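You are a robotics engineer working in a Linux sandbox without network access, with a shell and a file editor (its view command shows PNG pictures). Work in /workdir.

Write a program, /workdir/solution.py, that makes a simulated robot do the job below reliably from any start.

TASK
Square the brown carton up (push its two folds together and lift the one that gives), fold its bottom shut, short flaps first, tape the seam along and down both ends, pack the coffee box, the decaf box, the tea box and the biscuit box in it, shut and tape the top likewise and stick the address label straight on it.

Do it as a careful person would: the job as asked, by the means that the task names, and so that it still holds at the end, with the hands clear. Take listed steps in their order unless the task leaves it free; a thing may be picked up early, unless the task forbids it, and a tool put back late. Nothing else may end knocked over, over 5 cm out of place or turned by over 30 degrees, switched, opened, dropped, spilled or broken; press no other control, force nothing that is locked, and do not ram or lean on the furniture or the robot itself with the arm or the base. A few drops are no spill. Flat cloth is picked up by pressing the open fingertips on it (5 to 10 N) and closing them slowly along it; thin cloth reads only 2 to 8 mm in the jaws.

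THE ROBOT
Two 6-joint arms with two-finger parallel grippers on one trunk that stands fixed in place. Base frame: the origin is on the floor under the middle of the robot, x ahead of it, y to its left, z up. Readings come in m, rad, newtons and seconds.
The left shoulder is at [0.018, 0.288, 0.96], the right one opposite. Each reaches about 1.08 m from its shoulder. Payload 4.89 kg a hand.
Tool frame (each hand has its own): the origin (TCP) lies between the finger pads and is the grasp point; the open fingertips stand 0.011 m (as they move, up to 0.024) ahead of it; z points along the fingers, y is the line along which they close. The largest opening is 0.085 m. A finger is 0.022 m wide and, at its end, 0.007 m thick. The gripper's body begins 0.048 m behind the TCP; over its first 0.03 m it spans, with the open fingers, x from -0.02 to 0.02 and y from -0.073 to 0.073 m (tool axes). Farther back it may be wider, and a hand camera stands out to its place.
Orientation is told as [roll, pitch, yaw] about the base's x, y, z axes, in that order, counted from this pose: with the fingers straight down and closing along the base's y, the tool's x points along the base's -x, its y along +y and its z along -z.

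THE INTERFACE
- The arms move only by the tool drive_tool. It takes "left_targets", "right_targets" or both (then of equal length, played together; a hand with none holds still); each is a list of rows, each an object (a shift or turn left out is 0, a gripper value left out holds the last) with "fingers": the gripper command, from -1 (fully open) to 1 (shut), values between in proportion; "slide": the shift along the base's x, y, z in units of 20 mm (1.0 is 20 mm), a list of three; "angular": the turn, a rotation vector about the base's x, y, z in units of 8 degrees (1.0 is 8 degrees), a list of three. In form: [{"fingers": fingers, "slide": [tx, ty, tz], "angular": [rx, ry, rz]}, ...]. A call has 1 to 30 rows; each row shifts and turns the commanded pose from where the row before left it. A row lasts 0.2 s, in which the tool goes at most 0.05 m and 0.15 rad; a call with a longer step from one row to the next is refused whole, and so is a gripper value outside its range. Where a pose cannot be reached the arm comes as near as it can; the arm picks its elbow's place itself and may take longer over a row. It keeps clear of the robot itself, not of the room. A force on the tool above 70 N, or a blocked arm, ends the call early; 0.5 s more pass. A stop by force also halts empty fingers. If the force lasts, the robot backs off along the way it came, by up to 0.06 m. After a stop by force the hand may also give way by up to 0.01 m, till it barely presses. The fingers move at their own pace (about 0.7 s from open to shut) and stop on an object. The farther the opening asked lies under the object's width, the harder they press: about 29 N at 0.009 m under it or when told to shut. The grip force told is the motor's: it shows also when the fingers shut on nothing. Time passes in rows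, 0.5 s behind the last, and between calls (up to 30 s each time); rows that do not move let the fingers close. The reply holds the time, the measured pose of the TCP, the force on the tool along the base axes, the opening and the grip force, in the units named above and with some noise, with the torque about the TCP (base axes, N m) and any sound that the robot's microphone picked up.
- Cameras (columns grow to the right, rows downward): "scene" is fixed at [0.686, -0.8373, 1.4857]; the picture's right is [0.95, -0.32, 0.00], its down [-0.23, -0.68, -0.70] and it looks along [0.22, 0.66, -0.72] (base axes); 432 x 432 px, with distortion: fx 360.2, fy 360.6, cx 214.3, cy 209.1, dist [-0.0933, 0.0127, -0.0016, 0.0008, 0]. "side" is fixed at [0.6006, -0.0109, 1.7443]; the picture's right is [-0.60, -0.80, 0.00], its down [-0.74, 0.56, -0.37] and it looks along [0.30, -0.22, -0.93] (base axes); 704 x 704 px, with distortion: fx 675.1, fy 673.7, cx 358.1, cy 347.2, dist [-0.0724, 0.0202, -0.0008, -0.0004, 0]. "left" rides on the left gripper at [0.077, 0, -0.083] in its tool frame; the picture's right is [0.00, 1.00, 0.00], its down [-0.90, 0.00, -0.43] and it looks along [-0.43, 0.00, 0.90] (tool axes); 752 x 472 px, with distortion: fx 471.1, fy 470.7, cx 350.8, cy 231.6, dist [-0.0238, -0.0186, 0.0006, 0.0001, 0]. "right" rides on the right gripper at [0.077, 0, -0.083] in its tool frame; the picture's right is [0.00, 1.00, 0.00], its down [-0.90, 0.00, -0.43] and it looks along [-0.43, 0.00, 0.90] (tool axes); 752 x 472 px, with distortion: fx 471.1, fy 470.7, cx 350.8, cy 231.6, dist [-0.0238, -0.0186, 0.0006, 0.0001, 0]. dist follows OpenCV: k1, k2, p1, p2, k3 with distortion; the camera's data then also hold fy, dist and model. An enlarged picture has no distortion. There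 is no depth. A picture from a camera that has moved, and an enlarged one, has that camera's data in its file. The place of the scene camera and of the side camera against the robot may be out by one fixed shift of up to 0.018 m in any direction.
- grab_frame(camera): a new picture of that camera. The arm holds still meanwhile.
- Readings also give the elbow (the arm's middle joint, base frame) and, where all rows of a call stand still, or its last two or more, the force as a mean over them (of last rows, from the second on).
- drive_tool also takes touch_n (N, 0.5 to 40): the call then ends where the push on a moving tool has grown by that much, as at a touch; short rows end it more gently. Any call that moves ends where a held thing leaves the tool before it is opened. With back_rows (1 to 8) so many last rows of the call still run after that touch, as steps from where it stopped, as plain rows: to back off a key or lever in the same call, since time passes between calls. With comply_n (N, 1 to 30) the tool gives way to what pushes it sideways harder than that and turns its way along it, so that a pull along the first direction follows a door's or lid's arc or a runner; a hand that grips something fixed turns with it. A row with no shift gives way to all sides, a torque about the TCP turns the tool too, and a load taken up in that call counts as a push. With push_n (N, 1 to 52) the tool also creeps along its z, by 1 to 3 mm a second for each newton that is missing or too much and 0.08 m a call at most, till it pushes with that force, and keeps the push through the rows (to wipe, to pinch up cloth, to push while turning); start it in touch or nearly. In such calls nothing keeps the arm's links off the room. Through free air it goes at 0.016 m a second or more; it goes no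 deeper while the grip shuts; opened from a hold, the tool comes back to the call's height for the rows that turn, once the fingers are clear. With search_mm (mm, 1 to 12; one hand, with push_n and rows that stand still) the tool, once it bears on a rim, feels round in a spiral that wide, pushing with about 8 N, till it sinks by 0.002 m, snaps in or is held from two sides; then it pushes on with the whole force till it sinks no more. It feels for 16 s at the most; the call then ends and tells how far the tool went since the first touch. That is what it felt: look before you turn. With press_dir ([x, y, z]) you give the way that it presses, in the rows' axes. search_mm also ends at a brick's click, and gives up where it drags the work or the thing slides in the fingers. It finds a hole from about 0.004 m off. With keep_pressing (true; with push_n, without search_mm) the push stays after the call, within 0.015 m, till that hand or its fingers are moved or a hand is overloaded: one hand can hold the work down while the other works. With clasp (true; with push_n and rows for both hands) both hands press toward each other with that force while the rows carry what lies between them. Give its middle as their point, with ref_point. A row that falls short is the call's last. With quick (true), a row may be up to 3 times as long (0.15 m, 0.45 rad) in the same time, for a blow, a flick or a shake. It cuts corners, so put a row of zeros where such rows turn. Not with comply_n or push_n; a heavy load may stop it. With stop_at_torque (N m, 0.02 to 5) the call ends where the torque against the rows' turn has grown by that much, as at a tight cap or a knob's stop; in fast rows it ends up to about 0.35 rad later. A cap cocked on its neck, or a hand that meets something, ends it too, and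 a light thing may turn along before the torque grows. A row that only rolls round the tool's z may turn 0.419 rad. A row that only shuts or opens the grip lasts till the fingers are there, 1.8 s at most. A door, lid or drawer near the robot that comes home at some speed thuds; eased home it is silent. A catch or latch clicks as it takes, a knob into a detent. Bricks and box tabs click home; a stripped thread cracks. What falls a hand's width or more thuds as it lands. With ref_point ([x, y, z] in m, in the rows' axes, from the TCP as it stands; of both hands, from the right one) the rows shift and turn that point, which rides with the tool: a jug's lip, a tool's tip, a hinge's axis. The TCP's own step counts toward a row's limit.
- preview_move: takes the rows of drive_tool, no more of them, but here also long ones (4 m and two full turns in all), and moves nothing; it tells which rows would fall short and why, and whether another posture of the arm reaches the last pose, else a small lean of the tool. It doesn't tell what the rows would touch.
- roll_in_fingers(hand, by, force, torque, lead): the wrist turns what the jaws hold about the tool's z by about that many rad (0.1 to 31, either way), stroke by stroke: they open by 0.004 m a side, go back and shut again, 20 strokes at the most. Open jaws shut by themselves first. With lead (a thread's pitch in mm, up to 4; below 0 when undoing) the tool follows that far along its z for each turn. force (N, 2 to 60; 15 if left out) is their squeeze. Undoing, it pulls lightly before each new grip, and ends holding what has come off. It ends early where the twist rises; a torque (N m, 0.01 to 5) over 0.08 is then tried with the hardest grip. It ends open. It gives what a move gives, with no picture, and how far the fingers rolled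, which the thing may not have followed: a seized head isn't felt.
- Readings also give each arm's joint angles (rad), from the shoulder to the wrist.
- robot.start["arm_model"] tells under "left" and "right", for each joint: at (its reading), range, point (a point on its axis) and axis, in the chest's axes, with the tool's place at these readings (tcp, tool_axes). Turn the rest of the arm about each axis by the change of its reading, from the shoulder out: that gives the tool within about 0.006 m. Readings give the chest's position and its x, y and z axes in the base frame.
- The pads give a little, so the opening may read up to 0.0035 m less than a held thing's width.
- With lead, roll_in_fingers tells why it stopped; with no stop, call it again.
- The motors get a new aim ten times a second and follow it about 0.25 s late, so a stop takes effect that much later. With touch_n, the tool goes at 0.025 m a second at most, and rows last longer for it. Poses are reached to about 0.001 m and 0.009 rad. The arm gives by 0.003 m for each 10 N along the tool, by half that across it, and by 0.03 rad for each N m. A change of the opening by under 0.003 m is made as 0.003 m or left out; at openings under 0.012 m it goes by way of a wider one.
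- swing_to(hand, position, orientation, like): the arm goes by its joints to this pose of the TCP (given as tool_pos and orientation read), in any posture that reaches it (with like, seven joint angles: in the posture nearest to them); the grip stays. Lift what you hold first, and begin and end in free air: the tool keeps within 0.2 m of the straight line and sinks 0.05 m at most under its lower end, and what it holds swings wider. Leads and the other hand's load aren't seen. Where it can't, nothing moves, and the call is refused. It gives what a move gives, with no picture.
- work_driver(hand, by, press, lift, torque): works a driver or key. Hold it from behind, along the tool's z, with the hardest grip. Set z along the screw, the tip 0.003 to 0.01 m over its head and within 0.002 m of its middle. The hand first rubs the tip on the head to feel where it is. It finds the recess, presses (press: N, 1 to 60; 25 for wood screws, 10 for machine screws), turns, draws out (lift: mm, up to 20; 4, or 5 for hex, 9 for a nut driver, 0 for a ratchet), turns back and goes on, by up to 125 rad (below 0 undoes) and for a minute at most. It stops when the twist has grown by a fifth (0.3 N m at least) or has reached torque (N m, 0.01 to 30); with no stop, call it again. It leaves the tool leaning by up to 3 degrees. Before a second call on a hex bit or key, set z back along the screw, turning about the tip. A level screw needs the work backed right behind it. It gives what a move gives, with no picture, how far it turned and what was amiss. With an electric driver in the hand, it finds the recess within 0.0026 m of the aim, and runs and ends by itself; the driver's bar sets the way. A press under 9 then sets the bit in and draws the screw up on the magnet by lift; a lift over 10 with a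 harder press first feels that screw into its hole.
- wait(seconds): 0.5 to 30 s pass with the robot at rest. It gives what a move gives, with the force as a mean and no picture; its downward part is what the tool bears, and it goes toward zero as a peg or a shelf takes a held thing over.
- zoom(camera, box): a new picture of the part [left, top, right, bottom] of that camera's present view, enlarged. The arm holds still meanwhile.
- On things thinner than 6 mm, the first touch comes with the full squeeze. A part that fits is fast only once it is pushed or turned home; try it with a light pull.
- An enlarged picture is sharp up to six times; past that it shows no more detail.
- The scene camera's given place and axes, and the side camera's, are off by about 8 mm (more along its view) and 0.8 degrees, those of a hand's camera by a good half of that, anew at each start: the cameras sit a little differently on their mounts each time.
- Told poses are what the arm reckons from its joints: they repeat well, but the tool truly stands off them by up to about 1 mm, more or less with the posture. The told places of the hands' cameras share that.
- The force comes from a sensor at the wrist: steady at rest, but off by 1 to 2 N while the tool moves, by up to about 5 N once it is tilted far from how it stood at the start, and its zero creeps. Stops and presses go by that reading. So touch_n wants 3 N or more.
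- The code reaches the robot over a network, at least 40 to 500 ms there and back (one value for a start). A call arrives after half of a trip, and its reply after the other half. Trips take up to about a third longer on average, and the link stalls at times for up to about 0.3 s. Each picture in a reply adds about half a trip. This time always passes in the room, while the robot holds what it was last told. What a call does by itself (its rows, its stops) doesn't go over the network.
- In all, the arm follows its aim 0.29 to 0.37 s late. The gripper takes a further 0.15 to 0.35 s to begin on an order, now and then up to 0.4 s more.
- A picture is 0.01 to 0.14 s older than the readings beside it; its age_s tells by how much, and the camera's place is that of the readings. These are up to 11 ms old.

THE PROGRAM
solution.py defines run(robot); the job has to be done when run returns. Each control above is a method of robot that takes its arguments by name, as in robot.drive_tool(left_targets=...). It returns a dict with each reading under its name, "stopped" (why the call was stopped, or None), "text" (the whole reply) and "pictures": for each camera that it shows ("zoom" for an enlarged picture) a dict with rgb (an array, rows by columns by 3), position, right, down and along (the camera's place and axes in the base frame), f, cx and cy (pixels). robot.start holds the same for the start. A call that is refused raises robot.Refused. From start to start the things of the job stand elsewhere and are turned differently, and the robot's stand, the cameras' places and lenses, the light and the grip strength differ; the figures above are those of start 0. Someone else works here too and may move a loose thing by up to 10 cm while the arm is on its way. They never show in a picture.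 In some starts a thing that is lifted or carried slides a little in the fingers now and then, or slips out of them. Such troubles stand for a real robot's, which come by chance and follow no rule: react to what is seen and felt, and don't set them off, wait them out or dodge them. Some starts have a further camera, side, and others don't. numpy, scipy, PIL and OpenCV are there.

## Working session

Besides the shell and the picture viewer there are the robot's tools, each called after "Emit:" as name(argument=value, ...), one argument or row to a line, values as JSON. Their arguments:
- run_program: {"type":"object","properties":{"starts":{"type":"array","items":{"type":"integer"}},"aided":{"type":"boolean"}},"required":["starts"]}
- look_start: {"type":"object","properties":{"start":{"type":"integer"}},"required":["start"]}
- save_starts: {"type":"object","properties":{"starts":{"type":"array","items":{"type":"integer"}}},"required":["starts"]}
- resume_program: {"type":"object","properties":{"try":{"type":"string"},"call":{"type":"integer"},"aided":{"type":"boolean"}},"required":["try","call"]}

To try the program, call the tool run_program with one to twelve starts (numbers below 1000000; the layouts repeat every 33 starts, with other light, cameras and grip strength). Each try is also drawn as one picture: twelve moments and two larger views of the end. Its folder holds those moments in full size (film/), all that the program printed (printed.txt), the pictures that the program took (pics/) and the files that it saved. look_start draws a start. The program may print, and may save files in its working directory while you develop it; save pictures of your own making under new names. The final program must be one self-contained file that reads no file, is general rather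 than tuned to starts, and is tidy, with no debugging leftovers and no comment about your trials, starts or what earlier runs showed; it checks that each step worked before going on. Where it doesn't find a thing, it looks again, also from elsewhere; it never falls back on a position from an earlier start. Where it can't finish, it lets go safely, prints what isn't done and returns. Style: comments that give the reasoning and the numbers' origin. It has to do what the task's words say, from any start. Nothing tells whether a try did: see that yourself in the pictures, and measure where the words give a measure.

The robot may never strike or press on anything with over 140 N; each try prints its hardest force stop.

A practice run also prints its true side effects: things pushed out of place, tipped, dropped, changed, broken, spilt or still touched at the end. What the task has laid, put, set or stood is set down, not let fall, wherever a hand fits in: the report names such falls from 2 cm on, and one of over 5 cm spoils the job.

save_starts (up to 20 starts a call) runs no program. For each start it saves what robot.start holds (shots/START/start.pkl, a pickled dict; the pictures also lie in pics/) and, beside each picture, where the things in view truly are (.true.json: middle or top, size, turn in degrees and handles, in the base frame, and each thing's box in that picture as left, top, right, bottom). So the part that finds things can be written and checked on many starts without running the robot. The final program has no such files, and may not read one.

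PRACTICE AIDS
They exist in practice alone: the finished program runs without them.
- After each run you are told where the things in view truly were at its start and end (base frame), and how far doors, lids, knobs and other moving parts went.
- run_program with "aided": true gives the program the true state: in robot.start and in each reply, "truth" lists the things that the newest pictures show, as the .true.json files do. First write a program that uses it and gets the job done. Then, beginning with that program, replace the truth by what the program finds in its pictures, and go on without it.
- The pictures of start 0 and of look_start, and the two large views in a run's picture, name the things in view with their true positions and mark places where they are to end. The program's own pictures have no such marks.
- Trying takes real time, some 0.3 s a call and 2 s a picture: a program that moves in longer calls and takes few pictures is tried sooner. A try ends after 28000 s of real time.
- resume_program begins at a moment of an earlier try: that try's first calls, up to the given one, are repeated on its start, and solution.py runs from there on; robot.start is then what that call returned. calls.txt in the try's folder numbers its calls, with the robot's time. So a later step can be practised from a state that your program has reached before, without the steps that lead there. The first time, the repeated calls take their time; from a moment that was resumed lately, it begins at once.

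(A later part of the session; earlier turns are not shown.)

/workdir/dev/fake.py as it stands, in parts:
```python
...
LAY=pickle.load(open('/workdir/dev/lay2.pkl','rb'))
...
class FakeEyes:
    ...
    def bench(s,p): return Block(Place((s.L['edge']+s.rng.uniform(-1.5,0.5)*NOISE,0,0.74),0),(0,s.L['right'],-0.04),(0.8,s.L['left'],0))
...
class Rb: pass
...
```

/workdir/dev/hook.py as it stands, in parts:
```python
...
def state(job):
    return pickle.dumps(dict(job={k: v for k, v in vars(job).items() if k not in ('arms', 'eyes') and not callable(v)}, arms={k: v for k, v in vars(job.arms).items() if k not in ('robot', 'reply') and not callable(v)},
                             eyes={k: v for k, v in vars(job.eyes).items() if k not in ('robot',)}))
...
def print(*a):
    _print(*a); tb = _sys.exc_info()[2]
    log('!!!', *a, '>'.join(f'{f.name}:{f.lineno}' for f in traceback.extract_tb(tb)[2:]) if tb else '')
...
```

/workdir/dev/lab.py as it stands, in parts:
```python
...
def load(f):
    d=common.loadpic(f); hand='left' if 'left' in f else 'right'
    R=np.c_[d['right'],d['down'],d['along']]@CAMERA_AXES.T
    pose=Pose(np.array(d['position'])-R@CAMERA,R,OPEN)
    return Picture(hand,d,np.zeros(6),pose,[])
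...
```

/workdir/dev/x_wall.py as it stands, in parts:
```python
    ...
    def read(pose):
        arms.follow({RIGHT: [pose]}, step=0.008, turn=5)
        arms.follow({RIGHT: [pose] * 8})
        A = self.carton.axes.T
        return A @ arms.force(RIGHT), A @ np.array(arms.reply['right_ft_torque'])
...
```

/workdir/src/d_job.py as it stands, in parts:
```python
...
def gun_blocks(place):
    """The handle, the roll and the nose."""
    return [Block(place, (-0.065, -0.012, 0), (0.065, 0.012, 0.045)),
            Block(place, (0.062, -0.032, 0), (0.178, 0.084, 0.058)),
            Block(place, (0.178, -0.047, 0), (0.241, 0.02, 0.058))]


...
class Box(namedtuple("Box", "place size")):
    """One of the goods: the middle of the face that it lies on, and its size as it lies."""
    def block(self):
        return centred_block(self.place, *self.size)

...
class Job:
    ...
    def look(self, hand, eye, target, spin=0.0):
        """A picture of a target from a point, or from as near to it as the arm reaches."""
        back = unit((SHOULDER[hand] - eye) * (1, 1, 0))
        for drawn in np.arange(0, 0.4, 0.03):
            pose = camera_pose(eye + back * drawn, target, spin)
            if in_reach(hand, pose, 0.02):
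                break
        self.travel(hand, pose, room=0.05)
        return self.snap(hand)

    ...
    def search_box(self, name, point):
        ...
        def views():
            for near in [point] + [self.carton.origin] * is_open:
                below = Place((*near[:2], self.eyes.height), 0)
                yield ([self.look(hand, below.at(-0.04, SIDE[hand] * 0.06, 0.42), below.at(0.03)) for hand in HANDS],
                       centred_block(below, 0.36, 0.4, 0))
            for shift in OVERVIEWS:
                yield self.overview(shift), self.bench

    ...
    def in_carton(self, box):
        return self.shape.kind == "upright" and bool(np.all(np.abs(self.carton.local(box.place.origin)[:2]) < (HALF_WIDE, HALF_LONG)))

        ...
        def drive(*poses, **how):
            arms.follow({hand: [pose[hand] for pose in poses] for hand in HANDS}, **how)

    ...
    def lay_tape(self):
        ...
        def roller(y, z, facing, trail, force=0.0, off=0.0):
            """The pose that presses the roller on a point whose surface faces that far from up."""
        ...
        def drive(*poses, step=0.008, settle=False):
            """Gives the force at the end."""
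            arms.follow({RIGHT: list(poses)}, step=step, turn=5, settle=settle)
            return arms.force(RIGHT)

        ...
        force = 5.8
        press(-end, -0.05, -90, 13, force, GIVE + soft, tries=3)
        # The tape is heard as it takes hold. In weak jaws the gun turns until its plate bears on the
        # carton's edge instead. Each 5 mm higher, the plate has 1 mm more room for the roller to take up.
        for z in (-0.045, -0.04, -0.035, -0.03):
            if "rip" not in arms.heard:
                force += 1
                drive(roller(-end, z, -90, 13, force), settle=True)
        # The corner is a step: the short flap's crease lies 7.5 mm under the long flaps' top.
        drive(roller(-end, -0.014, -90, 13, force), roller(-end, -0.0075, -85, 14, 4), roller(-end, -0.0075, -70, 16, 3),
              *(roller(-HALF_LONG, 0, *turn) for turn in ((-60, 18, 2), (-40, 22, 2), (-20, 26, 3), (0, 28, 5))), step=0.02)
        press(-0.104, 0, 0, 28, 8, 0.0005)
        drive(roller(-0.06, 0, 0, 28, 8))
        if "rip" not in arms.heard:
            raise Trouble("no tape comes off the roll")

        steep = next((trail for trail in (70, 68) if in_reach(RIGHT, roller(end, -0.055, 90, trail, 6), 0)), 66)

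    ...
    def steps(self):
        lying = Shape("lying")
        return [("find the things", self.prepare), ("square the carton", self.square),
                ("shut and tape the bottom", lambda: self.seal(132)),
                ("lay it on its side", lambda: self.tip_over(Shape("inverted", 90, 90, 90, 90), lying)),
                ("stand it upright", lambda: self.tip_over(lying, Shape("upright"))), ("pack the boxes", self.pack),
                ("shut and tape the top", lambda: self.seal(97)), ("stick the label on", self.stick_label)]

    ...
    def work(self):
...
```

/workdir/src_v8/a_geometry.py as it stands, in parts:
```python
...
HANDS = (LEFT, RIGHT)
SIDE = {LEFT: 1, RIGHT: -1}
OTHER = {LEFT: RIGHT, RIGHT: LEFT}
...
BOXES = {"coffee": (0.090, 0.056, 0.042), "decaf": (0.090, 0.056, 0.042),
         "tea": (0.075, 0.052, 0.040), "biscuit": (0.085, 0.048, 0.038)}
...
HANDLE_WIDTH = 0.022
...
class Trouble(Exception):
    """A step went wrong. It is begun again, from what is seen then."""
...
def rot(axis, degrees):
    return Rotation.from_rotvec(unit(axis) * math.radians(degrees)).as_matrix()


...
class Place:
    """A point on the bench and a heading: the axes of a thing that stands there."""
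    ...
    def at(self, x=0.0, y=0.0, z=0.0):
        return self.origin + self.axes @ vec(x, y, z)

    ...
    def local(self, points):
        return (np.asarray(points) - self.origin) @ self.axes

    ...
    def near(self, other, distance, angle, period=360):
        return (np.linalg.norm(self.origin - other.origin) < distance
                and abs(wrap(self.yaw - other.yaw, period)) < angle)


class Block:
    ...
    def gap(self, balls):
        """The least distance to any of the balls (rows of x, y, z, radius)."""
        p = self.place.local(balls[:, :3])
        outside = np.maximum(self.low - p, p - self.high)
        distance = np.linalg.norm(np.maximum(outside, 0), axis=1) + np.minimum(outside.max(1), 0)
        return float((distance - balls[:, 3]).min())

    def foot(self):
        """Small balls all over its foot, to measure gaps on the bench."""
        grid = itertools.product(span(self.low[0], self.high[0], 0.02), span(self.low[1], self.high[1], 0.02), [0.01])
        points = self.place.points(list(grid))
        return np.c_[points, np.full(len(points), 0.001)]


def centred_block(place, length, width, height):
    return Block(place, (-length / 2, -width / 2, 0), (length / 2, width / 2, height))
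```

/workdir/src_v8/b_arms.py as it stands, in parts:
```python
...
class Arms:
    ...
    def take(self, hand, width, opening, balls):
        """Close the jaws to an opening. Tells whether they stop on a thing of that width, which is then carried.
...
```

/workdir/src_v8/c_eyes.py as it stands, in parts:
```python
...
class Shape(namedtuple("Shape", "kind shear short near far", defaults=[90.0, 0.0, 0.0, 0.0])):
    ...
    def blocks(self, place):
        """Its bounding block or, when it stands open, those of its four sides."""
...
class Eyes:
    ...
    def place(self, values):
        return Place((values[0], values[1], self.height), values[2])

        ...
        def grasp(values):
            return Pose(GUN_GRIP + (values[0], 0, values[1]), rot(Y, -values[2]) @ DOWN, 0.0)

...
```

```bash
cd /workdir && sed -n '278,345p' runs/067_start56/log.txt | cut -c1-230; grep -E "^\[(27[5-9]|28[0-7]|33[7-9]|34[0-7])\]" runs/067_start214/log.txt | sed -E 's/L\[[^R]*R\[/R[/' | cut -c1-130
```

```text
[229] t674 take_box>travel:1007 R[880 -733 928]e[-0 -1 -0]F[0 0 0]w84.8
[230] PIC right pack>take_box:1201
   find tea (0.880 -0.745 -89.9) err 0,-1,0.1 0.81 [75 52 40]
   find tea (0.882 -0.741 -78.9) err 2,3,11.1 0.42 [75 40 52]
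   find tea (0.880 -0.734 -92.4) err 0,10,-2.4 0.39 [52 40 75]
[231] t678 take_box>travel:1007 R[880 -733 824]e[0 -0 1]F[0 0 0]w72.1
[232] t682 pack>take_box:1209 R[880 -733 779]e[-0 -0 1]F[0 0 0]w72.1
[233] t683 take>grip:336 R[880 -733 779]e[0 -0 1]F[-0 0 0]w48.1
[234] t685 take_box>grip:336 R[880 -733 779]e[0 -0 1]F[0 0 0]w72.1
[235] t687 pack>take_box:1219 R[881 -733 839]e[0 -1 1]F[0 0 -0]w72.1
[236] t692 travel>rest:1012 R[480 -420 1151]e[-0 -1 1]F[0 0 0]w72.1
!!! Could not pack the boxes: no free way for the left hand to [ 0.69 -0.43  1.11]. pack:1359>take_box:1222>search_box:1137>views:1132>look:1030>travel:1006
[237] t693 let_go>rest:1012 L[480 420 1150]e[-0 -0 0]F[0 2 -0]w68.0
[238] t694 let_go>rest:1012 R[480 -420 1151]e[-0 -0 1]F[0 0 0]w72.1
[239] t698 look>travel:1007 L[573 -36 1120]e[-0 -1 -0]F[1 0 -0]w85.3
[240] PIC left see_carton>look:1031
[241] t702 look>travel:1007 R[573 -321 1122]e[-0 -1 1]F[0 -0 0]w84.8
[242] PIC right see_carton>look:1031
   carton (0.670 -0.178 19.1) -> (0.670 -0.178 19.1) upright [90.  0.  0.  0.] err 0,0,0.1 0.86 kbf=90 ktf=1 kw=91 fbf=90 ftf=0 lbf=90 ltf=-0 lw=89 rbf=90 rtf=0 rw=89
[243] t709 take_box>travel:1007 R[880 -734 929]e[-0 -1 1]F[0 1 0]w84.8
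[244] PIC right pack>take_box:1201
   find tea (0.970 -0.775 -89.5) err 1,-1,0.5 0.71 [75 52 40]
   find tea (0.971 -0.774 -88.6) err 2,-0,1.4 0.65 [75 40 52]
   find tea (0.963 -0.762 -88.5) err -6,12,1.5 0.46 [52 40 75]
[245] t716 drag_box>travel:1007 R[971 -776 844]e[0 -1 1]F[0 0 0]w0.0
[246] t720 drag_box>feel:341 R[971 -776 806]e[0 -1 14]F[1 0 1]w0.0 >> stopped in row 13 (right hand): the force on the tool change
[247] t721 move_box>drag_box:1298 R[971 -776 806]e[-0 0 3]F[0 1 5]w0.0
[248] t724 move_box>drag_box:1299 R[907 -750 806]e[1 0 3]F[2 -0 6]w0.0
[249] t725 move_box>drag_box:1300 R[906 -751 843]e[0 -1 -0]F[0 0 -0]w0.0
[250] t730 travel>rest:1012 R[481 -420 1150]e[1 -0 -0]F[0 0 0]w0.0
!!! Could not pack the boxes: no free way for the left hand to [ 0.71 -0.44  1.11]. pack:1358>move_box:1267>drag_box:1301>search_box:1137>views:1132>look:1030>travel:1006
[251] t734 let_go>rest:1012 L[480 420 1150]e[0 -0 0]F[-0 0 -0]w85.3
[252] t736 let_go>rest:1012 R[480 -420 1150]e[0 -0 -0]F[0 0 0]w0.0
[253] t740 look>travel:1007 L[572 -36 1120]e[-1 0 -0]F[0 1 0]w85.3
[254] PIC left see_carton>look:1031
[255] t743 look>travel:1007 R[574 -321 1121]e[1 0 0]F[-0 -0 0]w84.8
[256] PIC right see_carton>look:1031
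   carton (0.670 -0.178 19.1) -> (0.670 -0.178 19.1) upright [90.  0.  0.  0.] err 0,0,0.1 0.86 kbf=90 ktf=1 kw=91 fbf=90 ftf=0 lbf=90 ltf=-0 lw=89 rbf=90 rtf=0 rw=89
[257] t750 drag_box>travel:1007 R[972 -776 843]e[1 -1 0]F[0 0 0]w0.0
[258] t753 drag_box>feel:341 R[971 -776 792]e[1 -0 -0]F[0 0 0]w0.0
[259] t754 move_box>drag_box:1300 R[971 -776 832]e[1 -1 -0]F[0 0 -0]w0.0
[260] t760 travel>rest:1012 R[481 -420 1149]e[1 -0 -1]F[0 -0 0]w0.0
!!! Could not pack the boxes: no free way for the left hand to [ 0.71 -0.44  1.11]. pack:1358>move_box:1267>drag_box:1301>search_box:1137>views:1132>look:1030>travel:1006
[261] t764 let_go>rest:1012 L[480 421 1150]e[-0 1 1]F[0 1 0]w85.3
[262] t765 let_go>rest:1012 R[481 -420 1149]e[1 -0 -1]F[0 0 -0]w0.0
[263] t769 look>travel:1007 L[573 -36 1121]e[0 -0 0]F[0 0 0]w85.3
[264] PIC left see_carton>look:1031
[265] t773 look>travel:1007 R[574 -320 1120]e[1 0 -1]F[-1 -0 0]w85.3
[266] PIC right see_carton>look:1031
   carton (0.670 -0.178 19.1) -> (0.670 -0.178 19.0) upright [90.  0.  0.  0.] err 0,1,0.0 0.86 kbf=90 ktf=1 kw=91 fbf=90 ftf=0 lbf=90 ltf=-0 lw=89 rbf=90 rtf=0 rw=89
[267] t780 drag_box>travel:1007 R[972 -776 842]e[1 -0 -0]F[0 0 0]w0.0
[268] t783 drag_box>feel:341 R[972 -776 791]e[1 -1 -1]F[0 0 0]w0.0
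[269] t784 move_box>drag_box:1300 R[972 -776 830]e[1 -0 -2]F[0 0 -0]w0.0
[270] t790 travel>rest:1012 R[481 -420 1149]e[1 -0 -1]F[0 -0 0]w0.0
!!! Could not pack the boxes: no free way for the left hand to [ 0.71 -0.44  1.11]. pack:1358>move_box:1267>drag_box:1301>search_box:1137>views:1132>look:1030>travel:1006
[271] t794 let_go>rest:1012 L[480 420 1150]e[0 0 0]F[1 1 0]w85.3
[272] t796 let_go>rest:1012 R[481 -420 1149]e[1 -1 -1]F[0 -0 0]w0.0
[273] t800 look>travel:1007 L[573 -35 1121]e[-0 0 0]F[0 0 1]w85.3
[274] PIC left see_carton>look:1031
[275] t803 look>travel:1007 R[574 -320 1119]e[1 -0 -1]F[-0 -0 0]w85.3
[276] PIC right see_carton>look:1031
   carton (0.670 -0.178 19.0) -> (0.670 -0.178 19.0) upright [90.  0.  0.  0.] err 0,1,0.0 0.86 kbf=90 ktf=1 kw=91 fbf=90 ftf=0 lbf=90 ltf=-0 lw=89 rbf=90 rtf=0 rw=89
[277] t810 drag_box>travel:1007 R[972 -776 841]e[1 -1 -2]F[-0 0 0]w0.0
[278] t813 drag_box>feel:341 R[972 -776 790]e[1 -1 -2]F[0 0 0]w0.0
[279] t814 move_box>drag_box:1300 R[972 -776 830]e[1 -0 -2]F[0 -0 -0]w0.0
[280] t820 travel>rest:1012 R[480 -420 1148]e[1 -0 -2]F[0 -0 0]w0.0
!!! Could not pack the boxes: no free way for the left hand to [ 0.71 -0.44  1.11]. pack:1358>move_box:1267>drag_box:1301>search_box:1137>views:1132>look:1030>travel:1006
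[281] t824 let_go>rest:1012 L[480 420 1150]e[-0 0 -0]F[1 1 -0]w85.3
[275] t788 hold_seam>travel:1007 R[683 -362 984]e[0 -0 1]F[2 0 -7]w21.9T[30 -19 13]
[276] t791 lay_tape>hold_seam:1620 R[683 -362 984]e[0 -0 1]F[2 0 -7]w21.9T[30 -18 13]
[277] t792 hold_seam>bear:352 R[683 -362 984]e[0 -0 1]F[2 0 -7]w21.9T[29 -17 14]
[278] t794 hold_seam>bear:352 R[682 -362 984]e[0 -0 1]F[2 0 -7]w21.9T[30 -17 12]
[279] t796 hold_seam>bear:352 R[682 -362 984]e[0 -0 1]F[2 1 -8]w21.9T[31 -21 10]
[280] t798 lay_tape>drive:1786 R[671 -329 984]e[0 -1 1]F[2 0 -7]w21.9T[28 -14 13]
[281] t800 press>bear:352 R[665 -309 983]e[1 -1 0]F[2 -1 -6]w21.9T[-4 -17 6]
[282] t801 press>bear:352 R[663 -303 984]e[1 -2 1]F[3 -3 -7]w22.5T[-38 -28 6] >> heard: rip
[283] t803 press>bear:352 R[662 -301 983]e[0 -2 1]F[3 -4 -5]w22.5T[-43 -32 -7]
[284] t805 lay_tape>drive:1786 R[643 -246 1035]e[0 -0 1]F[1 1 -7]w21.9T[31 -6 4]
[285] t807 press>bear:352 R[641 -240 1033]e[-0 -0 1]F[2 0 -7]w21.9T[32 -10 9]
[286] t809 press>bear:352 R[641 -239 1032]e[-0 0 4]F[3 1 1]w21.9T[3 -19 14] >> heard: snap, rip
[287] t811 lay_tape>drive:1786 R[627 -199 1031]e[-0 -1 2]F[1 -1 1]w21.9T[-22 -32 13] >> heard: rip
[337] t939 hold_seam>bear:352 R[682 -359 983]e[-1 0 0]F[2 0 -7]w21.9T[28 -17 15]
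[338] t941 lay_tape>drive:1786 R[671 -326 983]e[-1 -0 0]F[2 -0 -7]w21.9T[29 -15 20]
[339] t943 press>bear:352 R[664 -306 983]e[-1 -1 0]F[3 -3 -7]w21.9T[-23 -29 13]
[340] t944 press>bear:352 R[663 -302 983]e[-1 -2 0]F[3 -4 -6]w22.5T[-42 -28 0]
[341] t946 press>bear:352 R[662 -300 983]e[-1 -2 0]F[3 -5 -6]w22.8T[-44 -31 -2]
[342] t948 lay_tape>drive:1786 R[662 -299 987]e[-1 -1 -1]F[3 -4 -7]w22.8T[-42 -34 6]
[343] t949 lay_tape>drive:1786 R[661 -297 992]e[-1 -1 -0]F[3 -4 -8]w22.8T[-40 -46 15] >> heard: rip
[344] t952 lay_tape>drive:1786 R[643 -245 1034]e[-2 -0 -0]F[2 0 -6]w21.9T[28 -15 10]
[345] t953 press>bear:352 R[642 -239 1034]e[-1 -0 1]F[1 0 -2]w21.9T[-1 -17 6] >> heard: rip
[346] t955 press>bear:352 R[641 -238 1033]e[-2 0 2]F[2 1 2]w21.9T[-3 -24 8]
[347] t957 lay_tape>drive:1786 R[627 -198 1032]e[-1 -1 1]F[2 -0 -2]w21.9T[-6 -19 15] >> heard: rip
```

View /workdir/runs/067_start56/film.png

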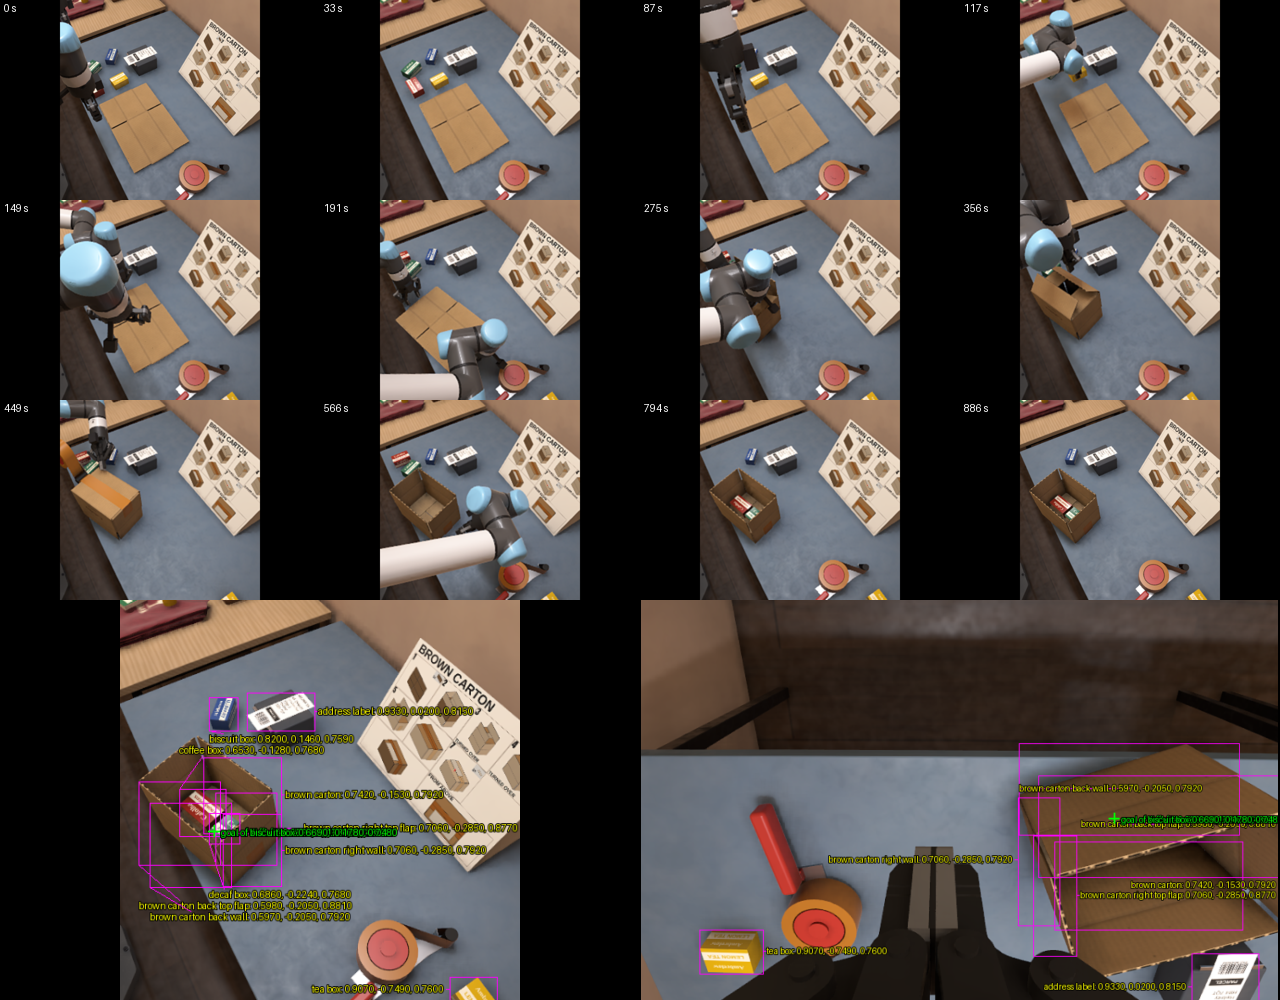

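```bash
cd /workdir; cat dev/fake.py; sed -n 136,206p src/d_job.py; sed -n 464,510p src/d_job.py; sed -n 565,634p src/d_job.py
```

```text
"""Kinematics-only stand-in: runs the whole job on the 33 layouts, checks reach and arm gaps."""
import sys,glob,pickle,traceback,time; sys.path.insert(0,'/workdir/dev')
import common
src=''.join(open(f).read() for f in sorted(glob.glob('/workdir/src/[a-d]_*.py')))
exec(compile(src,'src','exec'))
LAY=pickle.load(open('/workdir/dev/lay2.pkl','rb'))
import os
NOISE=float(os.environ.get('NOISE',0)); TILT=float(os.environ.get('TILT',0))
class FakePic:
    def without(s,p): return s
class FakeEyes:
    def __init__(s,robot): s.job=None; s.height=0.74
    def picture(s,*a): return FakePic()
    def bench(s,p): return Block(Place((s.L['edge']+s.rng.uniform(-1.5,0.5)*NOISE,0,0.74),0),(0,s.L['right'],-0.04),(0.8,s.L['left'],0))
    def find(s,name,p,area,parts=None):
        if parts is not None and parts[0][:,2].min()>0.005: return Place((0,0,0.74),0),0.0
        if area.high[0]<0.5: return Place((*area.place.origin[:2],0.74),area.place.yaw or (s.L[name][2] if name in('gun','label') else 0)),0.9
        l=s.L['flat' if name=='carton' else name]; return Place((*(np.array(l[:2])+s.rng.uniform(-1,1,2)*NOISE),0.74),l[2]),0.9
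    def gun(s,p,area): return Place((*s.L['gun'][:2],0.74),s.L['gun'][2]),'flat'
    def carton(s,p,edge,guess,shapes):
        if len(shapes)==5: return guess,shapes[s.job.state]
        return guess,shapes[0]
    def gun_grasp(s,p,pose): return Pose(GUN_GRIP,rot(Y,-TILT)@DOWN,0.0)
    def label(s,p,guess,parts): return guess
    def __getattr__(s,n): return lambda *a,**k: True
class FakeArms(Arms):
    def __init__(s,robot):
        super().__init__(robot); s.worst={}; s.stage=''; s.calls=0; s.rows=0; s.w={}
    def pose(s,h): return s.aim[h] if hasattr(s,'aim') else super().pose(h)
    def force(s,h): return np.zeros(3)
    def opening(s,h):
        if not hasattr(s,'aim'): return OPEN
        w=s.aim[h].w
        return 0.022 if w==0 else w+0.003
    def note(s,k,v):
        if v<dict(slack=0.003,joint=-0.01,arms=0.035).get(k,0.003):
            st=[f for f in traceback.extract_stack() if f.filename=='src' and f.name not in('follow','go','travel','shift','both','drive','above','look','press','dab')][-1]
            k=k+'@'+st.name[:12]
            if v<s.worst.get(k,(9,))[0]: s.worst[k]=(v,st.lineno)
    def _send(s,batch,touch):
        s.heard.add('rip'); s.calls+=1; s.rows+=len(batch)
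        for row in batch:
            s.aim.update(row); B={h:arm_balls(h,s.aim[h],s.load[h]) for h in HANDS}
            for h in row:
                k=posture(h,row[h]); s.note('slack',k.slack); s.note('joint',min((k.q-JOINT_LOW).min(),(JOINT_HIGH-k.q).min()))
                if s.job.bench:
                    n=len(hand_balls(row[h].w))+(0 if s.load[h] is None else len(s.load[h]))
                    s.note('arm-obst',min(b.gap(B[h][:-n]) for b in s.job.obstacles()))
                    o=[centred_block(s.job.label,0.1,0.11,LABEL_HEIGHT)]+(gun_blocks(s.job.gun)[1:] if s.job.gun else [])
                    s.note('hand-fixed',min(b.gap(B[h][-n:]) for b in o))
            if s.job.carried and s.job.carried.name=='gun' and s.aim[RIGHT].p[2]>0.85: s.level=max(getattr(s,'level',0),-s.aim[RIGHT].R[2,2])
            s.note("arms",ball_gap(arm_balls(LEFT,s.aim[LEFT]),arm_balls(RIGHT,s.aim[RIGHT]))); s.note("loads",ball_gap(B[LEFT],B[RIGHT]))
    def feel(s,hand,expected,way,within=0.012,force=4):
        s.go(hand,moved(expected,-way*within),step=0.02); s.go(hand,expected); return 0.0
    def bear(s,hand,pose,way,force,zero,give=GIVE,tries=5):
        s.go(hand,moved(pose,-way*force*GIVE*0.7)); s.pressing[hand]=s.aim[hand]; return 0.0
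class Rb: pass
Eyes=FakeEyes; Arms=FakeArms
def one(i):
    r=Rb(); r.start=common.load(i); t=time.time()
    job=Job(r); job.eyes.L=LAY[i]; job.arms.job=job; moves=[]
    for f in ('move_box','drag_box','slide_aside'):
        def wrapf(f,g=getattr(job,f)): return lambda *a:(moves.append(f[0]+(a[0][0] if a else '')),g(*a))[1]
        setattr(job,f,wrapf(f))
    msg='ok'; job.eyes.job=job; job.eyes.rng=np.random.default_rng(i+int(os.environ.get('SEED',0))); job.state=0
    def after(f,st):
        g=getattr(job,f)
        def h(*a):
            r=g(*a); job.state=st(a); return r
        setattr(job,f,h)
    after('fold_long_flap',lambda a:3); after('lay_tape',lambda a:4); after('tip_over',lambda a:0)
    ru=job.gun_way
    def rolled(*a):
        r=ru(*a); g='g%.0f'%wrap(np.degrees(np.arctan2(-r[11].R[1,0],-r[11].R[0,0]))-a[0].yaw)+'/%.0f'%((r[-1].p-r[11].p)[2]*100) if len(r)>12 else 'gLEVEL'
        if g not in moves: moves.append(g)
        return r
    job.gun_way=rolled
    job.search_box=lambda name,p:Box(Place((*p[:2],0.74),job.boxes[name].place.yaw),BOXES[name])
    try:
        for name,step in job.steps(): step()
    except Trouble as e: msg=f'{name}: {e} '+'>'.join(f.name for f in traceback.extract_tb(e.__traceback__)[1:])
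    OK={'arms@fold_short_f':0.008,'arms@fold_long_fl':-0.012,'arms@fold':0.018,'hand-fixed@take_gun':-0.004,'hand-fixed@grip':-0.004,'arms@stick_label':0.028}
    w={k:v for k,v in job.arms.worst.items() if v[0]<OK.get(k,9)}
    return f"{i} e={LAY[i]['edge']:.2f} y0={job.spot.origin[1] if job.spot else 0:.2f} {','.join(moves)} lv={getattr(job.arms,'level',0):.2f} n={job.arms.calls} {time.time()-t:.0f}s "+' '.join(f"{k}:{v[1]}={v[0]*1000:.0f}" for k,v in w.items())+' | '+msg
if __name__=='__main__':
    from multiprocessing import Pool
    ids=[int(a) for a in sys.argv[1:]] or range(33)
    with Pool(2) as p:
        for o in p.imap(one,ids): print(o,flush=True)

    def survey(self):
        # Views of the same things with the hand turned far both ways show how its camera really sits.
        pictures = [self.look(hand, vec(x, SIDE[hand] * y, 1.16), vec(0.85, 0, BENCH_GUESS), SIDE[hand] * spin)
                    for hand in HANDS for x, y, spin in ((0.64, 0.34, -65), (0.56, -0.06, 50))]
        pictures += self.overview()
        self.eyes.calibrate(pictures)
        self.take_stock(pictures)
        # Everything is seen from above, so its place depends on the bench's height: feel for that.
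        on_bench = next((tip_at(place.origin, DOWN, 0.0) for place in self.free_places(0.06, 0.12, self.carton.origin)
                         if place.yaw == 0 and in_reach(LEFT, Pose(place.at(z=0.11), DOWN), 0.025)), None)
        if on_bench is None:
            raise Trouble("no bare bit of the bench is in reach")
        self.travel(LEFT, moved(on_bench, Z * 0.06), room=0.12)
        lower = self.arms.feel(LEFT, on_bench, -Z, within=0.03)
        self.arms.go(LEFT, moved(on_bench, Z * 0.08))
        if lower is None or lower < -0.03:
            raise Trouble("the bench is not where it seemed to be")
        if abs(lower) > 0.002:
            self.eyes.height -= lower
            self.take_stock(pictures)
        self.gun_home = self.gun

    def take_stock(self, pictures):
        for shift in OVERVIEWS:
            if shift:
                pictures += self.overview(shift)
            bench = self.eyes.bench(pictures)
            if bench is None:
                continue
            found = {name: self.eyes.find(name, pictures, bench) for name in PARTS}
            if all(agreement > SEEN for _, agreement in found.values()):
                self.bench, self.shape = bench, Shape("flat")
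                self.carton, self.gun, self.label = (found[name][0] for name in ("carton", "gun", "label"))
                self.boxes = {name: Box(found[name][0], size) for name, size in BOXES.items()}
                return
        raise Trouble("the bench, with everything for the job on it, is not to be seen")

    def views(self, picture, point):
        """A close picture and the bench round a point in it; then, for as long as is needed, views of all the bench."""
        yield [picture], centred_block(Place(point, 0), 0.3, 0.3, 0)
        for shift in OVERVIEWS:
            yield self.overview(shift), self.bench

    def find_label(self):
        """Look for the label, in the end from right above it."""
        for _ in range(3):
            hand, before = LEFT if self.label.origin[1] > -0.05 else RIGHT, self.label
            views = self.views(self.look(hand, before.at(-0.17, 0, 0.3), before.at(z=LABEL_HEIGHT)), before.origin)
            fits = (self.eyes.find("label", pictures, area) for pictures, area in views)
            self.label = next((place for place, agreement in fits if agreement > SEEN), before)
            if self.label is before:
                break
            if self.label.near(before, 0.03, 15):
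                return
        raise Trouble("the label is not to be seen")

    def find_gun(self):
        """Look for the gun, in the end from right above it, and see that it lies on a side. Tells whether on the wrong one."""
        for _ in range(7):
            below = Place(self.gun.at(0.05), 0)
            views = self.views(self.look(RIGHT, below.at(-0.1, 0, 0.33), below.at(0.03)), below.origin)
            found = next(filter(None, itertools.starmap(self.eyes.gun, views)), None)
            if found is None:
                break
            self.gun, lie = found
            if np.linalg.norm(self.gun.at(0.05) - below.origin) < 0.03:
                if lie in ("flat", "upturned"):
                    return lie == "upturned"
                self.topple_gun(lie)
        raise Trouble("the tape gun is not to be seen")

    def choose_spot(self):
        """As far to the right, away from the boxes, as the left arm and the gun allow."""
        edge = self.bench.place
        for y in np.arange(-0.2, 0.1, 0.01):
            spot = Place(edge.at(WORK_INSET, y), WORK_YAW)
            farthest = spot.pose(Pose(vec(0, -0.04, 0.13), rot(Z, -90) @ DOWN))  # the left hand, packing
            fold = Block(spot, (-0.14, -0.31, 0), (0.14, 0, 0.1)).foot()
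            if in_reach(LEFT, farthest, 0.016) and min(block.gap(fold) for block in gun_blocks(self.gun)) > 0.01:
                return spot
        raise Trouble("no room to work in")

    def bring_flat(self):
        """Slide the flat carton to the work spot, under a fingertip of each hand."""
        arms, goal = self.arms, self.spot.shifted(y=-HALF_WIDE)
        fixed = [*gun_blocks(self.gun), centred_block(self.label, 0.11, 0.11, LABEL_HEIGHT)]
        for _ in range(6):
            ways = [[self.carton.toward(goal, share, share ** late) for share in np.linspace(0, 1, 13)]
                    for late in (1, 2, 4, 0.5)]
            way = max(ways, key=lambda places: min(0.01, *(block.gap(flat_block(place).foot())
                                                           for place in places[1:] for block in fixed)))
            self.clear([self.work_zone()] + [centred_block(place, 0.27, 0.39, 0.1) for place in way[2::2]])
            self.see_carton(Shape("flat"))
            if self.carton.near(goal, 0.015, 4):
                return
            if not self.carton.near(way[0], 0.025, 8):
                continue
            way = [Place(place.origin + (self.carton.origin - way[0].origin) * (1 - share), place.yaw)
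                   for place, share in zip(way, np.linspace(0, 1, 13))]
            paths = {}
            for hand in HANDS:
                tips = [place.at(0, SIDE[hand] * 0.16, 0.009) for place in way]
                axes = leaning_to_reach(hand, tips + [tips[0] + Z * 0.05], end_axes(hand, 8), 0.0)
                paths[hand] = [tip_at(tip, axes, 0.0) for tip in tips]
                self.travel(hand, moved(paths[hand][0], Z * 0.05))
            for hand in HANDS:
                lower = arms.feel(hand, paths[hand][0], -Z)
                if lower is None:
                    raise Trouble("the flat carton is not felt")
                paths[hand] = [moved(pose, -Z * (lower + 14 * GIVE)) for pose in paths[hand]]
            arms.follow({hand: paths[hand][:1] for hand in HANDS}, step=0.003)
            arms.follow(paths, step=0.008)
            arms.follow({hand: [moved(paths[hand][-1], Z * 0.06)] for hand in HANDS}, step=0.02)
            self.carton = goal
        raise Trouble("the flat carton does not come to the work spot")

    def open_up(self):
        self.carton, self.shape = place.shifted(y=fold - HALF_LONG - HALF_WIDE * cos(62)), Shape("tube", shear=62)

    def square(self):
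        """Open the carton and stand it on its top flaps."""
        shapes = {Shape("flat"), Shape("tube", shear=62), Shape("inverted", shear=80)}
        for _ in range(6):
            if self.shape.kind != "flat":
                self.see_carton(self.shape, *shapes - {self.shape})
            if self.shape.kind == "inverted":
                return
            if self.shape.kind == "flat":
                self.bring_flat()
                self.open_up()
            elif self.shape.shear < 54:  # the fingers would slide off walls so slanted, and squash it
                self.clear([centred_block(self.carton, 0.28, 0.5, 0.1)])
                self.open_up()
            else:
                self.clasp(self.spot, 90)
                self.shape = Shape("inverted", shear=80)
        raise Trouble("the carton does not open")

    def clasp(self, goal, turn=0):
        """Clasp the carton by its end walls and move it to a goal, turning it away from the robot.

        The hands turn with it, so they begin tilted toward the robot, the more the farther off it stands.
        """
        arms, start, squared = self.arms, self.carton, self.shape._replace(shear=90)
        outline = np.vstack(squared.parts())[:, ::2] - (0, squared.middle)
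        low, clear = self.shape.middle - squared.middle, 0.02  # a sheared carton squares up in the clasp

        def hands(share, gap, lift):
            place, angle = start.toward(goal, share), turn * share
            height = (outline @ vec(sin(angle), -cos(angle))).max() + lift
            return {hand: place.pose(edge_at(vec(0, SIDE[hand] * (HALF_LONG + CARD + gap), height),
                                             end_axes(hand, 33, angle - first), 0.0)) for hand in HANDS}

        def drive(*poses, **how):
            arms.follow({hand: [pose[hand] for pose in poses] for hand in HANDS}, **how)

        for first in range(58 if turn else 30, 84, 4):
            if all(in_reach(hand, hands(share, gap, clear)[hand], 0.006) for hand in HANDS for share in (0, 1) for gap in (0, 0.05)):
                break
        for hand, pose in hands(0, 0.045, low + clear).items():
            self.travel(hand, pose)
        drive(hands(0, 0.02, low), step=0.02)
        drive(hands(0, -0.004, low), hands(0, -0.004, clear), step=0.005)  # about 12 N
        # It is turned clear of the bench: scraping on that, it would twist back between the fingertips.
        drive(*(hands(share, -0.004, clear) for share in np.linspace(0, 1, 24)))
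        drive(hands(1, -0.004, 0), hands(1, 0.004, 0), hands(1, 0.02, 0), hands(1, 0.05, clear), step=0.006)
        self.carton = goal

    def tip_over(self, before, after):
        """Give the carton a quarter turn away from the robot, from one shape to the next."""
        if self.see_carton(before, after):
            self.clasp(self.spot, 90)
            self.shape = after
            if not self.see_carton(after, before):
                raise Trouble("the carton has not turned")

    def settle(self):
        """See where the carton stands, and bring it back if it has strayed from the work spot."""
        for _ in range(3):
            self.see_carton()
            if self.carton.near(self.spot.shifted(turn=2), 0.025, 6):  # folding turns it a little to the left
                return
            self.clasp(self.spot)
        raise Trouble("the carton does not stay at the work spot")

    # ------------------------------------------------------------ folding
```

```bash
cd /workdir && python3 - <<'E'
p='src/d_job.py'; s=open(p).read()
def rep(old,new):
    global s
    assert s.count(old)==1,old
    s=s.replace(old,new)
rep('''        for drawn in np.arange(0, 0.4, 0.03):
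            pose = camera_pose''','''        for drawn in np.arange(0, 0.7, 0.03):
            pose = camera_pose''')
rep('''                yield ([self.look(hand, below.at(-0.04, SIDE[hand] * 0.06, 0.42), below.at(0.03)) for hand in HANDS],
                       centred_block(below, 0.36, 0.4, 0))
''','''                hands = [hand if SIDE[hand] * near[1] > -0.3 else OTHER[hand] for hand in HANDS]  # one arm alone reaches the bench's ends
                yield ([self.look(hand, below.at(-0.04, y, 0.42), below.at(0.03)) for hand, y in zip(hands, (0.06, -0.06))],
                       centred_block(below, 0.36, 0.4, 0))
''')
rep('''        drive(roller(-end, -0.014, -90, 13, force), roller''','''        drive(roller(-end, -0.014, -90, 13, force + 1), roller''')
rep('''        # The corner is a step: the short flap's crease lies 7.5 mm under the long flaps' top.
''','''        # Jaws that have yielded press only while they yield further, so the roller rises slightly inward.
        # The corner is a step: the short flap's crease lies 7.5 mm under the long flaps' top.
''')
open(p,'w').write(s)
E
grep -n "^HANDS\|^SIDE\|^OVERVIEWS" src/*.py; nproc; sed -n 50,78p src/d_job.py; sed -n 95,169p src/a_geometry.py | grep -n "def \|class "; python3 -c "
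import pickle;print(pickle.load(open('dev/lay2.pkl','rb'))[23])"
```

```text
src/a_geometry.py:21:HANDS = (LEFT, RIGHT)
src/a_geometry.py:22:SIDE = {LEFT: 1, RIGHT: -1}
src/d_job.py:7:OVERVIEWS = (0.0, 0.06, -0.04)  # how far the views of the whole bench are shifted, one after the other
2
class Box(namedtuple("Box", "place size")):
    """One of the goods: the middle of the face that it lies on, and its size as it lies."""

    def block(self):
        return centred_block(self.place, *self.size)

    @property
    def tumbled(self):
        return self.size[2] > min(self.size)


# A thing in a hand. For a box, grasp is the hand's pose in its axes, and source the Box as it lay.
Carried = namedtuple("Carried", "name hand grasp source", defaults=[None, None])


class Job:
    def __init__(self, robot):
        self.arms, self.eyes = Arms(robot), Eyes(robot)
        self.bench = None        # Block; its place lies on the near edge
        self.carton = None       # Place under the middle of its walls
        self.shape = None        # Shape that it has now
        self.spot = None         # Place where it is worked
        self.gun = self.gun_home = self.label = None
        self.boxes = {}          # those that are neither packed nor carried
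        self.bumps = Counter()   # how often the hand has met something on its way down to each of them
        self.packed = []
        self.carried = None      # stays set for a thing that has slipped out, until it is looked for
        self.way_home = None     # the poses that put the gun down, as it is held now
        self.strips = Counter()  # of tape laid, by the way the carton stood
2:def tip_length(opening):
7:def tip_at(point, axes, opening, across=0.0):
12:def moved(pose, shift):
16:def lean(toward, tilt, spin=0.0):
21:class Place:
24:    def __init__(self, origin, yaw):
28:    def at(self, x=0.0, y=0.0, z=0.0):
31:    def points(self, local):
34:    def local(self, points):
37:    def pose(self, local):
40:    def shifted(self, x=0.0, y=0.0, turn=0.0):
43:    def toward(self, other, share, turn_share=None):
47:    def near(self, other, distance, angle, period=360):
52:class Block:
55:    def __init__(self, place, low, high):
58:    def gap(self, balls):
65:    def foot(self):
72:def centred_block(place, length, width, height):
{'edge': np.float64(0.5800000000000001), 'left': np.float64(0.3499999999999999), 'right': np.float64(-0.9500000000000002), 'flat': (0.77, -0.27999999999999997, 0.0), 'coffee': (0.665, -0.005, -86.0), 'decaf': (0.692, 0.114, 28.0), 'tea': (0.784, -0.03, -175.0), 'biscuit': (0.82, 0.146, 52.0), 'label': (0.933, 0.02, 0.0), 'gun': (0.7003648979902025, -0.6388910123242321, 10.0)}
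```

```bash
cd /workdir && cat > dev/fuzz.py <<'E'
"""Kinematic stand-in with a true world: things get moved and boxes/gun slip. fuzz.py MODE first count"""
import sys,os; sys.path.insert(0,'/workdir/dev'); sys.argv,ARGS=sys.argv[:1],sys.argv[1:]
exec(open('/workdir/dev/fake.py').read().split("def one(i):")[0])
P=lambda l:Place((l[0],l[1],0.74),l[2])
def one(a):
    mode,n=a; i=n%33; rng=np.random.default_rng(n); r=Rb(); r.start=common.load(i); r.Refused=type('R',(Exception,),{}); t=time.time()
    job=Job(r); L=job.eyes.L=dict(LAY[i]); arms=job.arms; arms.job=job; job.eyes.job=job; job.eyes.rng=rng; job.state=0; ev=[]; out=[]
    T={k:Box(P(L[k]),s) for k,s in BOXES.items()}; W=dict(gun=P(L['gun']),lie='flat',label=P(L['label']))
    def free(block,but):
        o=[b.block() for k,b in T.items() if k!=but]+job.shape.blocks(job.carton)+[centred_block(W['label'],0.11,0.11,0.08)]*(but!='label')+(gun_blocks(W['gun']) if but!='gun' else [])
        f=block.foot(); q=job.bench.place.local(f[:,:3])
        return all(b.gap(f)>0 for b in o) and q[:,0].min()>0 and q[:,1].min()>job.bench.low[1] and q[:,1].max()<job.bench.high[1] and (q[:,0].max()<0.4 or q[:,1].min()>W['label'].origin[1]+0.05) and q[:,0].max()<0.55
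    def scatter(name,place,size,radius,turn):
        for k in range(400):
            d=rng.uniform(*radius)+max(0,k-200)*0.001; p=Place((*(place.origin+rot(Z,rng.uniform(0,360))@X*d)[:2],0.74),place.yaw+rng.uniform(-turn,turn))
            if all(free(b,name) for b in (gun_blocks(p) if name=='gun' else [centred_block(p,*size)])): return p
        return place
    def find_box(name,pics,grounds):
        b=T.get(name); a=grounds[0][0]
        if job.in_carton(b): return b
        q=a.place.local(b.place.origin)[:2]
        return b if np.all(q>a.low[:2]) and np.all(q<a.high[:2]) else None
    job.find_box=find_box
    grasps=[0]; when=rng.integers(1,8,2); take=arms.take; state=dict(slip=None)
    def take_(hand,width,opening,balls):
        if width!=HANDLE_WIDTH:
            name=state['name']; grasps[0]+=1
            if mode=='move' and grasps[0] in when:
                T[name]=Box(scatter(name,T[name].place,T[name].size,(0.05,0.1),15),T[name].size); ev.append(f'mv {name} {np.round(T[name].place.origin[:2],2)}'); return False
            if mode=='slip' and grasps[0] in when: state['slip']=int(rng.integers(3,45))
        elif mode=='gun' and not state.get('done'): state['slip']=int(rng.integers(20,110)); state['done']=1
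        return take(hand,width,opening,balls)
    arms.take=take_
    tb=job.take_box
    def take_box(name,*a,**k): state['name']=name; return tb(name,*a,**k)
    job.take_box=take_box
    sd=job.set_down
    def set_down(pose,*a,**k):
        c=job.carried; state['slip']=None; sd(pose,*a,**k); R=pose.R@c.grasp.R.T if c.grasp else None
        if c.name=='gun': W.update(gun=job.gun_home,lie='flat')
        else:
            o=pose.p-R@c.grasp.p; T[c.name]=Box(Place((*o[:2],o[2] if not c.source.tumbled else 0.74),np.degrees(np.arctan2(R[1,0],R[0,0]))),BOXES[c.name])
    job.set_down=set_down
    send=arms._send
    def send_(batch,touch):
        c=job.carried
        if c and state['slip'] is not None and c.hand in batch[0] and arms.load[c.hand] is not None:
            k=state['slip']; state['slip']-=len(batch)
            if state['slip']<=0:
                send(batch[:max(k,1)],touch); state['slip']=None; p=arms.aim[c.hand].p; arms.load[c.hand],arms.lost_at=None,p
                if c.name=='gun':
                    W['gun']=scatter('gun',Place((*p[:2],0.74),rng.uniform(-180,180)),None,(0,0.08),180); W['lie']=rng.choice(['flat','upturned']); ev.append(f"drop gun {np.round(W['gun'].origin[:2],2)} {W['gun'].yaw:.0f} {W['lie']}")
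                else:
                    l,w,h=BOXES[c.name]; size=[(l,w,h),(l,w,h),(l,h,w),(w,h,l)][rng.integers(4)]
                    T[c.name]=Box(scatter(c.name,Place((*p[:2],0.74),c.source.place.yaw),size,(0,0.05),40),size); ev.append(f'drop {c.name} {np.round(T[c.name].place.origin[:2],2)} {size}')
                raise Trouble('lost')
        return send(batch,touch)
    arms._send=send_
    shift=arms.shift
    def shift_(hand,by,**how):
        if how.get('step')==0.008 and state.get('drag'):
            b=T[state['drag']]
            if np.linalg.norm((arms.aim[hand].p-b.place.origin)[:2])<0.05: T[state['drag']]=Box(Place(b.place.origin+by,b.place.yaw),b.size)
        return shift(hand,by,**how)
    arms.shift=shift_; db=job.drag_box
    def drag_box(name):
        state['drag']=name; ev.append('drag')
        try: db(name)
        finally: state['drag']=None
    job.drag_box=drag_box
    job.eyes.gun=lambda p,area:(W['gun'],W['lie'])
    find=job.eyes.find
    job.eyes.find=lambda name,p,area,parts=None:(W['label'],0.9) if name=='label' else find(name,p,area,parts)
    def after(f,st):
        g=getattr(job,f)
        def h(*a):
            r=g(*a); job.state=st; return r
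        setattr(job,f,h)
    after('fold_long_flap',3); after('lay_tape',4); after('tip_over',0)
    if mode in('move','slip','label'):
        def seal(most): job.shape=job.shape._replace(short=90,near=90,far=90); job.state=4
        job.seal=seal
    if mode in('move','slip','gun','gunmove'): job.stick_label=lambda:None
    if mode in('gun','gunmove'):
        job.steps=(lambda s=job.steps():lambda:s[:3])()
    if mode=='gunmove':
        tg=job.take_gun
        def take_gun():
            if not ev: W['gun']=scatter('gun',W['gun'],None,(0.05,0.1),15); ev.append(f"mv gun {np.round(W['gun'].origin[:2],2)}")
            return tg()
        job.take_gun=take_gun
    if mode=='label':
        tl=job.take_label
        def take_label():
            if not ev: W['label']=scatter('label',W['label'],(0.11,0.11,0.08),(0.05,0.1),15); ev.append(f"mv label {np.round(W['label'].origin[:2],2)}")
            return tl()
        job.take_label=take_label
    globals()['print']=lambda *a:out.append(' '.join(map(str,a))+' '+'>'.join(f.name for f in traceback.extract_tb(sys.exc_info()[2])[2:]))
    try: job.work()
    except Exception: out.append('CRASH '+traceback.format_exc()[-400:])
    ok=out[-1].startswith('All steps')
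    o=list(dict.fromkeys(x for x in out if 'lost' not in x and 'All steps' not in x))
    return ok,f"{n}({i}) {'ok' if ok else 'FAIL'} {time.time()-t:.0f}s {'; '.join(ev)} | {' | '.join(o)[:500]}",bool(o)
if __name__=='__main__':
    from multiprocessing import Pool
    ids=range(int(ARGS[1]),int(ARGS[1])+int(ARGS[2])) if len(ARGS)==3 and ',' not in ARGS[1] else [int(x) for x in ARGS[1].split(',') if x]
    bad=0
    with Pool(2) as p:
        for ok,o,odd in p.imap(one,[(ARGS[0],n) for n in ids]):
            bad+=not ok
            if odd or os.environ.get('V'): sys.stdout.write(o+'\n'); sys.stdout.flush()
    sys.stdout.write(f'{ARGS[0]}: {bad} of {len(ids)} failed\n')
E
export OMP_NUM_THREADS=1 OPENBLAS_NUM_THREADS=1; V=1 timeout 550 python3 dev/fuzz.py move 0 12
```

```text
0(0) ok 14s mv coffee [0.68 0.03]; mv coffee [0.68 0.12] | 
1(1) ok 8s mv tea [0.6  0.18] | 
2(2) ok 8s mv coffee [0.62 0.08]; mv biscuit [0.7  0.14] | 
3(3) ok 9s mv tea [ 0.63 -0.06]; mv biscuit [ 0.7  -0.03] | 
4(4) ok 11s mv biscuit [0.89 0.23]; mv biscuit [0.97 0.2 ] | 
5(5) ok 10s mv tea [0.64 0.08]; mv tea [0.63 0.16] | 
6(6) ok 9s drag; mv decaf [0.99 0.26] | 
7(7) ok 12s drag; mv tea [ 0.86 -0.23]; mv biscuit [0.7  0.03] | 
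8(8) ok 8s mv decaf [0.68 0.28]; mv biscuit [0.72 0.23] | 
9(9) ok 9s mv decaf [0.73 0.11] | 
10(10) ok 6s  | 
11(11) ok 11s mv coffee [ 0.63 -0.1 ] | 
move: 0 of 12 failed
```

```bash
cd /workdir && export OMP_NUM_THREADS=1 OPENBLAS_NUM_THREADS=1; (python3 dev/fuzz.py move 12 153; python3 dev/fuzz.py slip 0 165; python3 dev/fuzz.py gun 0 99; python3 dev/fuzz.py gunmove 0 66; python3 dev/fuzz.py label 0 66) > fuzz1.txt 2>&1; cat fuzz1.txt | cut -c1-420
```

```text
Still running in the background as job /tmp/bash_jobs.1000/7ff3a8d8593d (pid 17287).
```

```bash
cd /workdir && cut -c1-480 fuzz1.txt
```

```text
move: 0 of 153 failed
33(0) FAIL 10s drop coffee [0.74 0.1 ] (0.09, 0.056, 0.042) | Could not recover: the left arm does not reach [0.73 0.14 1.03]. let_go>above>leaning_to_reach | Not done: pack the boxes; shut and tape the top; stick the label on. 
41(8) FAIL 23s drop biscuit [0.71 0.12] (0.085, 0.038, 0.048); drop biscuit [ 0.76 -0.13] (0.048, 0.038, 0.085); drag; drag; drag; drag | Could not pack the boxes: no free way for the left hand to [ 0.63 -0.36  0.86]. clear>move_box>park_box>travel | Could not recover: no free way for the left hand to [ 0.63 -0.36  0.86]. let_go>park_box>travel | Not done: pack the boxes; shut and tape the top; stick the label on. 
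46(13) ok 20s drop decaf [ 0.76 -0.19] (0.09, 0.042, 0.056); drop tea [ 0.77 -0.05] (0.052, 0.04, 0.075) | Could not pack the boxes: no free way for the left hand to [ 0.69 -0.33  0.85]. clear>move_box>park_box>travel
```

```bash
cd /workdir && tail -n +5 fuzz1.txt | cut -c1-520
```

```text
132(0) FAIL 21s drop decaf [ 0.75 -0.15] (0.056, 0.042, 0.09) | Could not pack the boxes: the right arm does not reach [ 0.86 -0.11  0.92]. clear>move_box>take_box>take_box>above>leaning_to_reach | Not done: pack the boxes; shut and tape the top; stick the label on. 
slip: 3 of 165 failed
0(0) FAIL 16s drop gun [0.86 0.01] 6 upturned | Could not shut and tape the bottom: the tape gun is out of reach. seal>take_gun>lift_gun_home | Not done: shut and tape the bottom. 
2(2) FAIL 12s drop gun [ 0.84 -0.04] -71 flat | Could not shut and tape the bottom: the tape gun is out of reach. seal>take_gun>lift_gun_home | Not done: shut and tape the bottom. 
```

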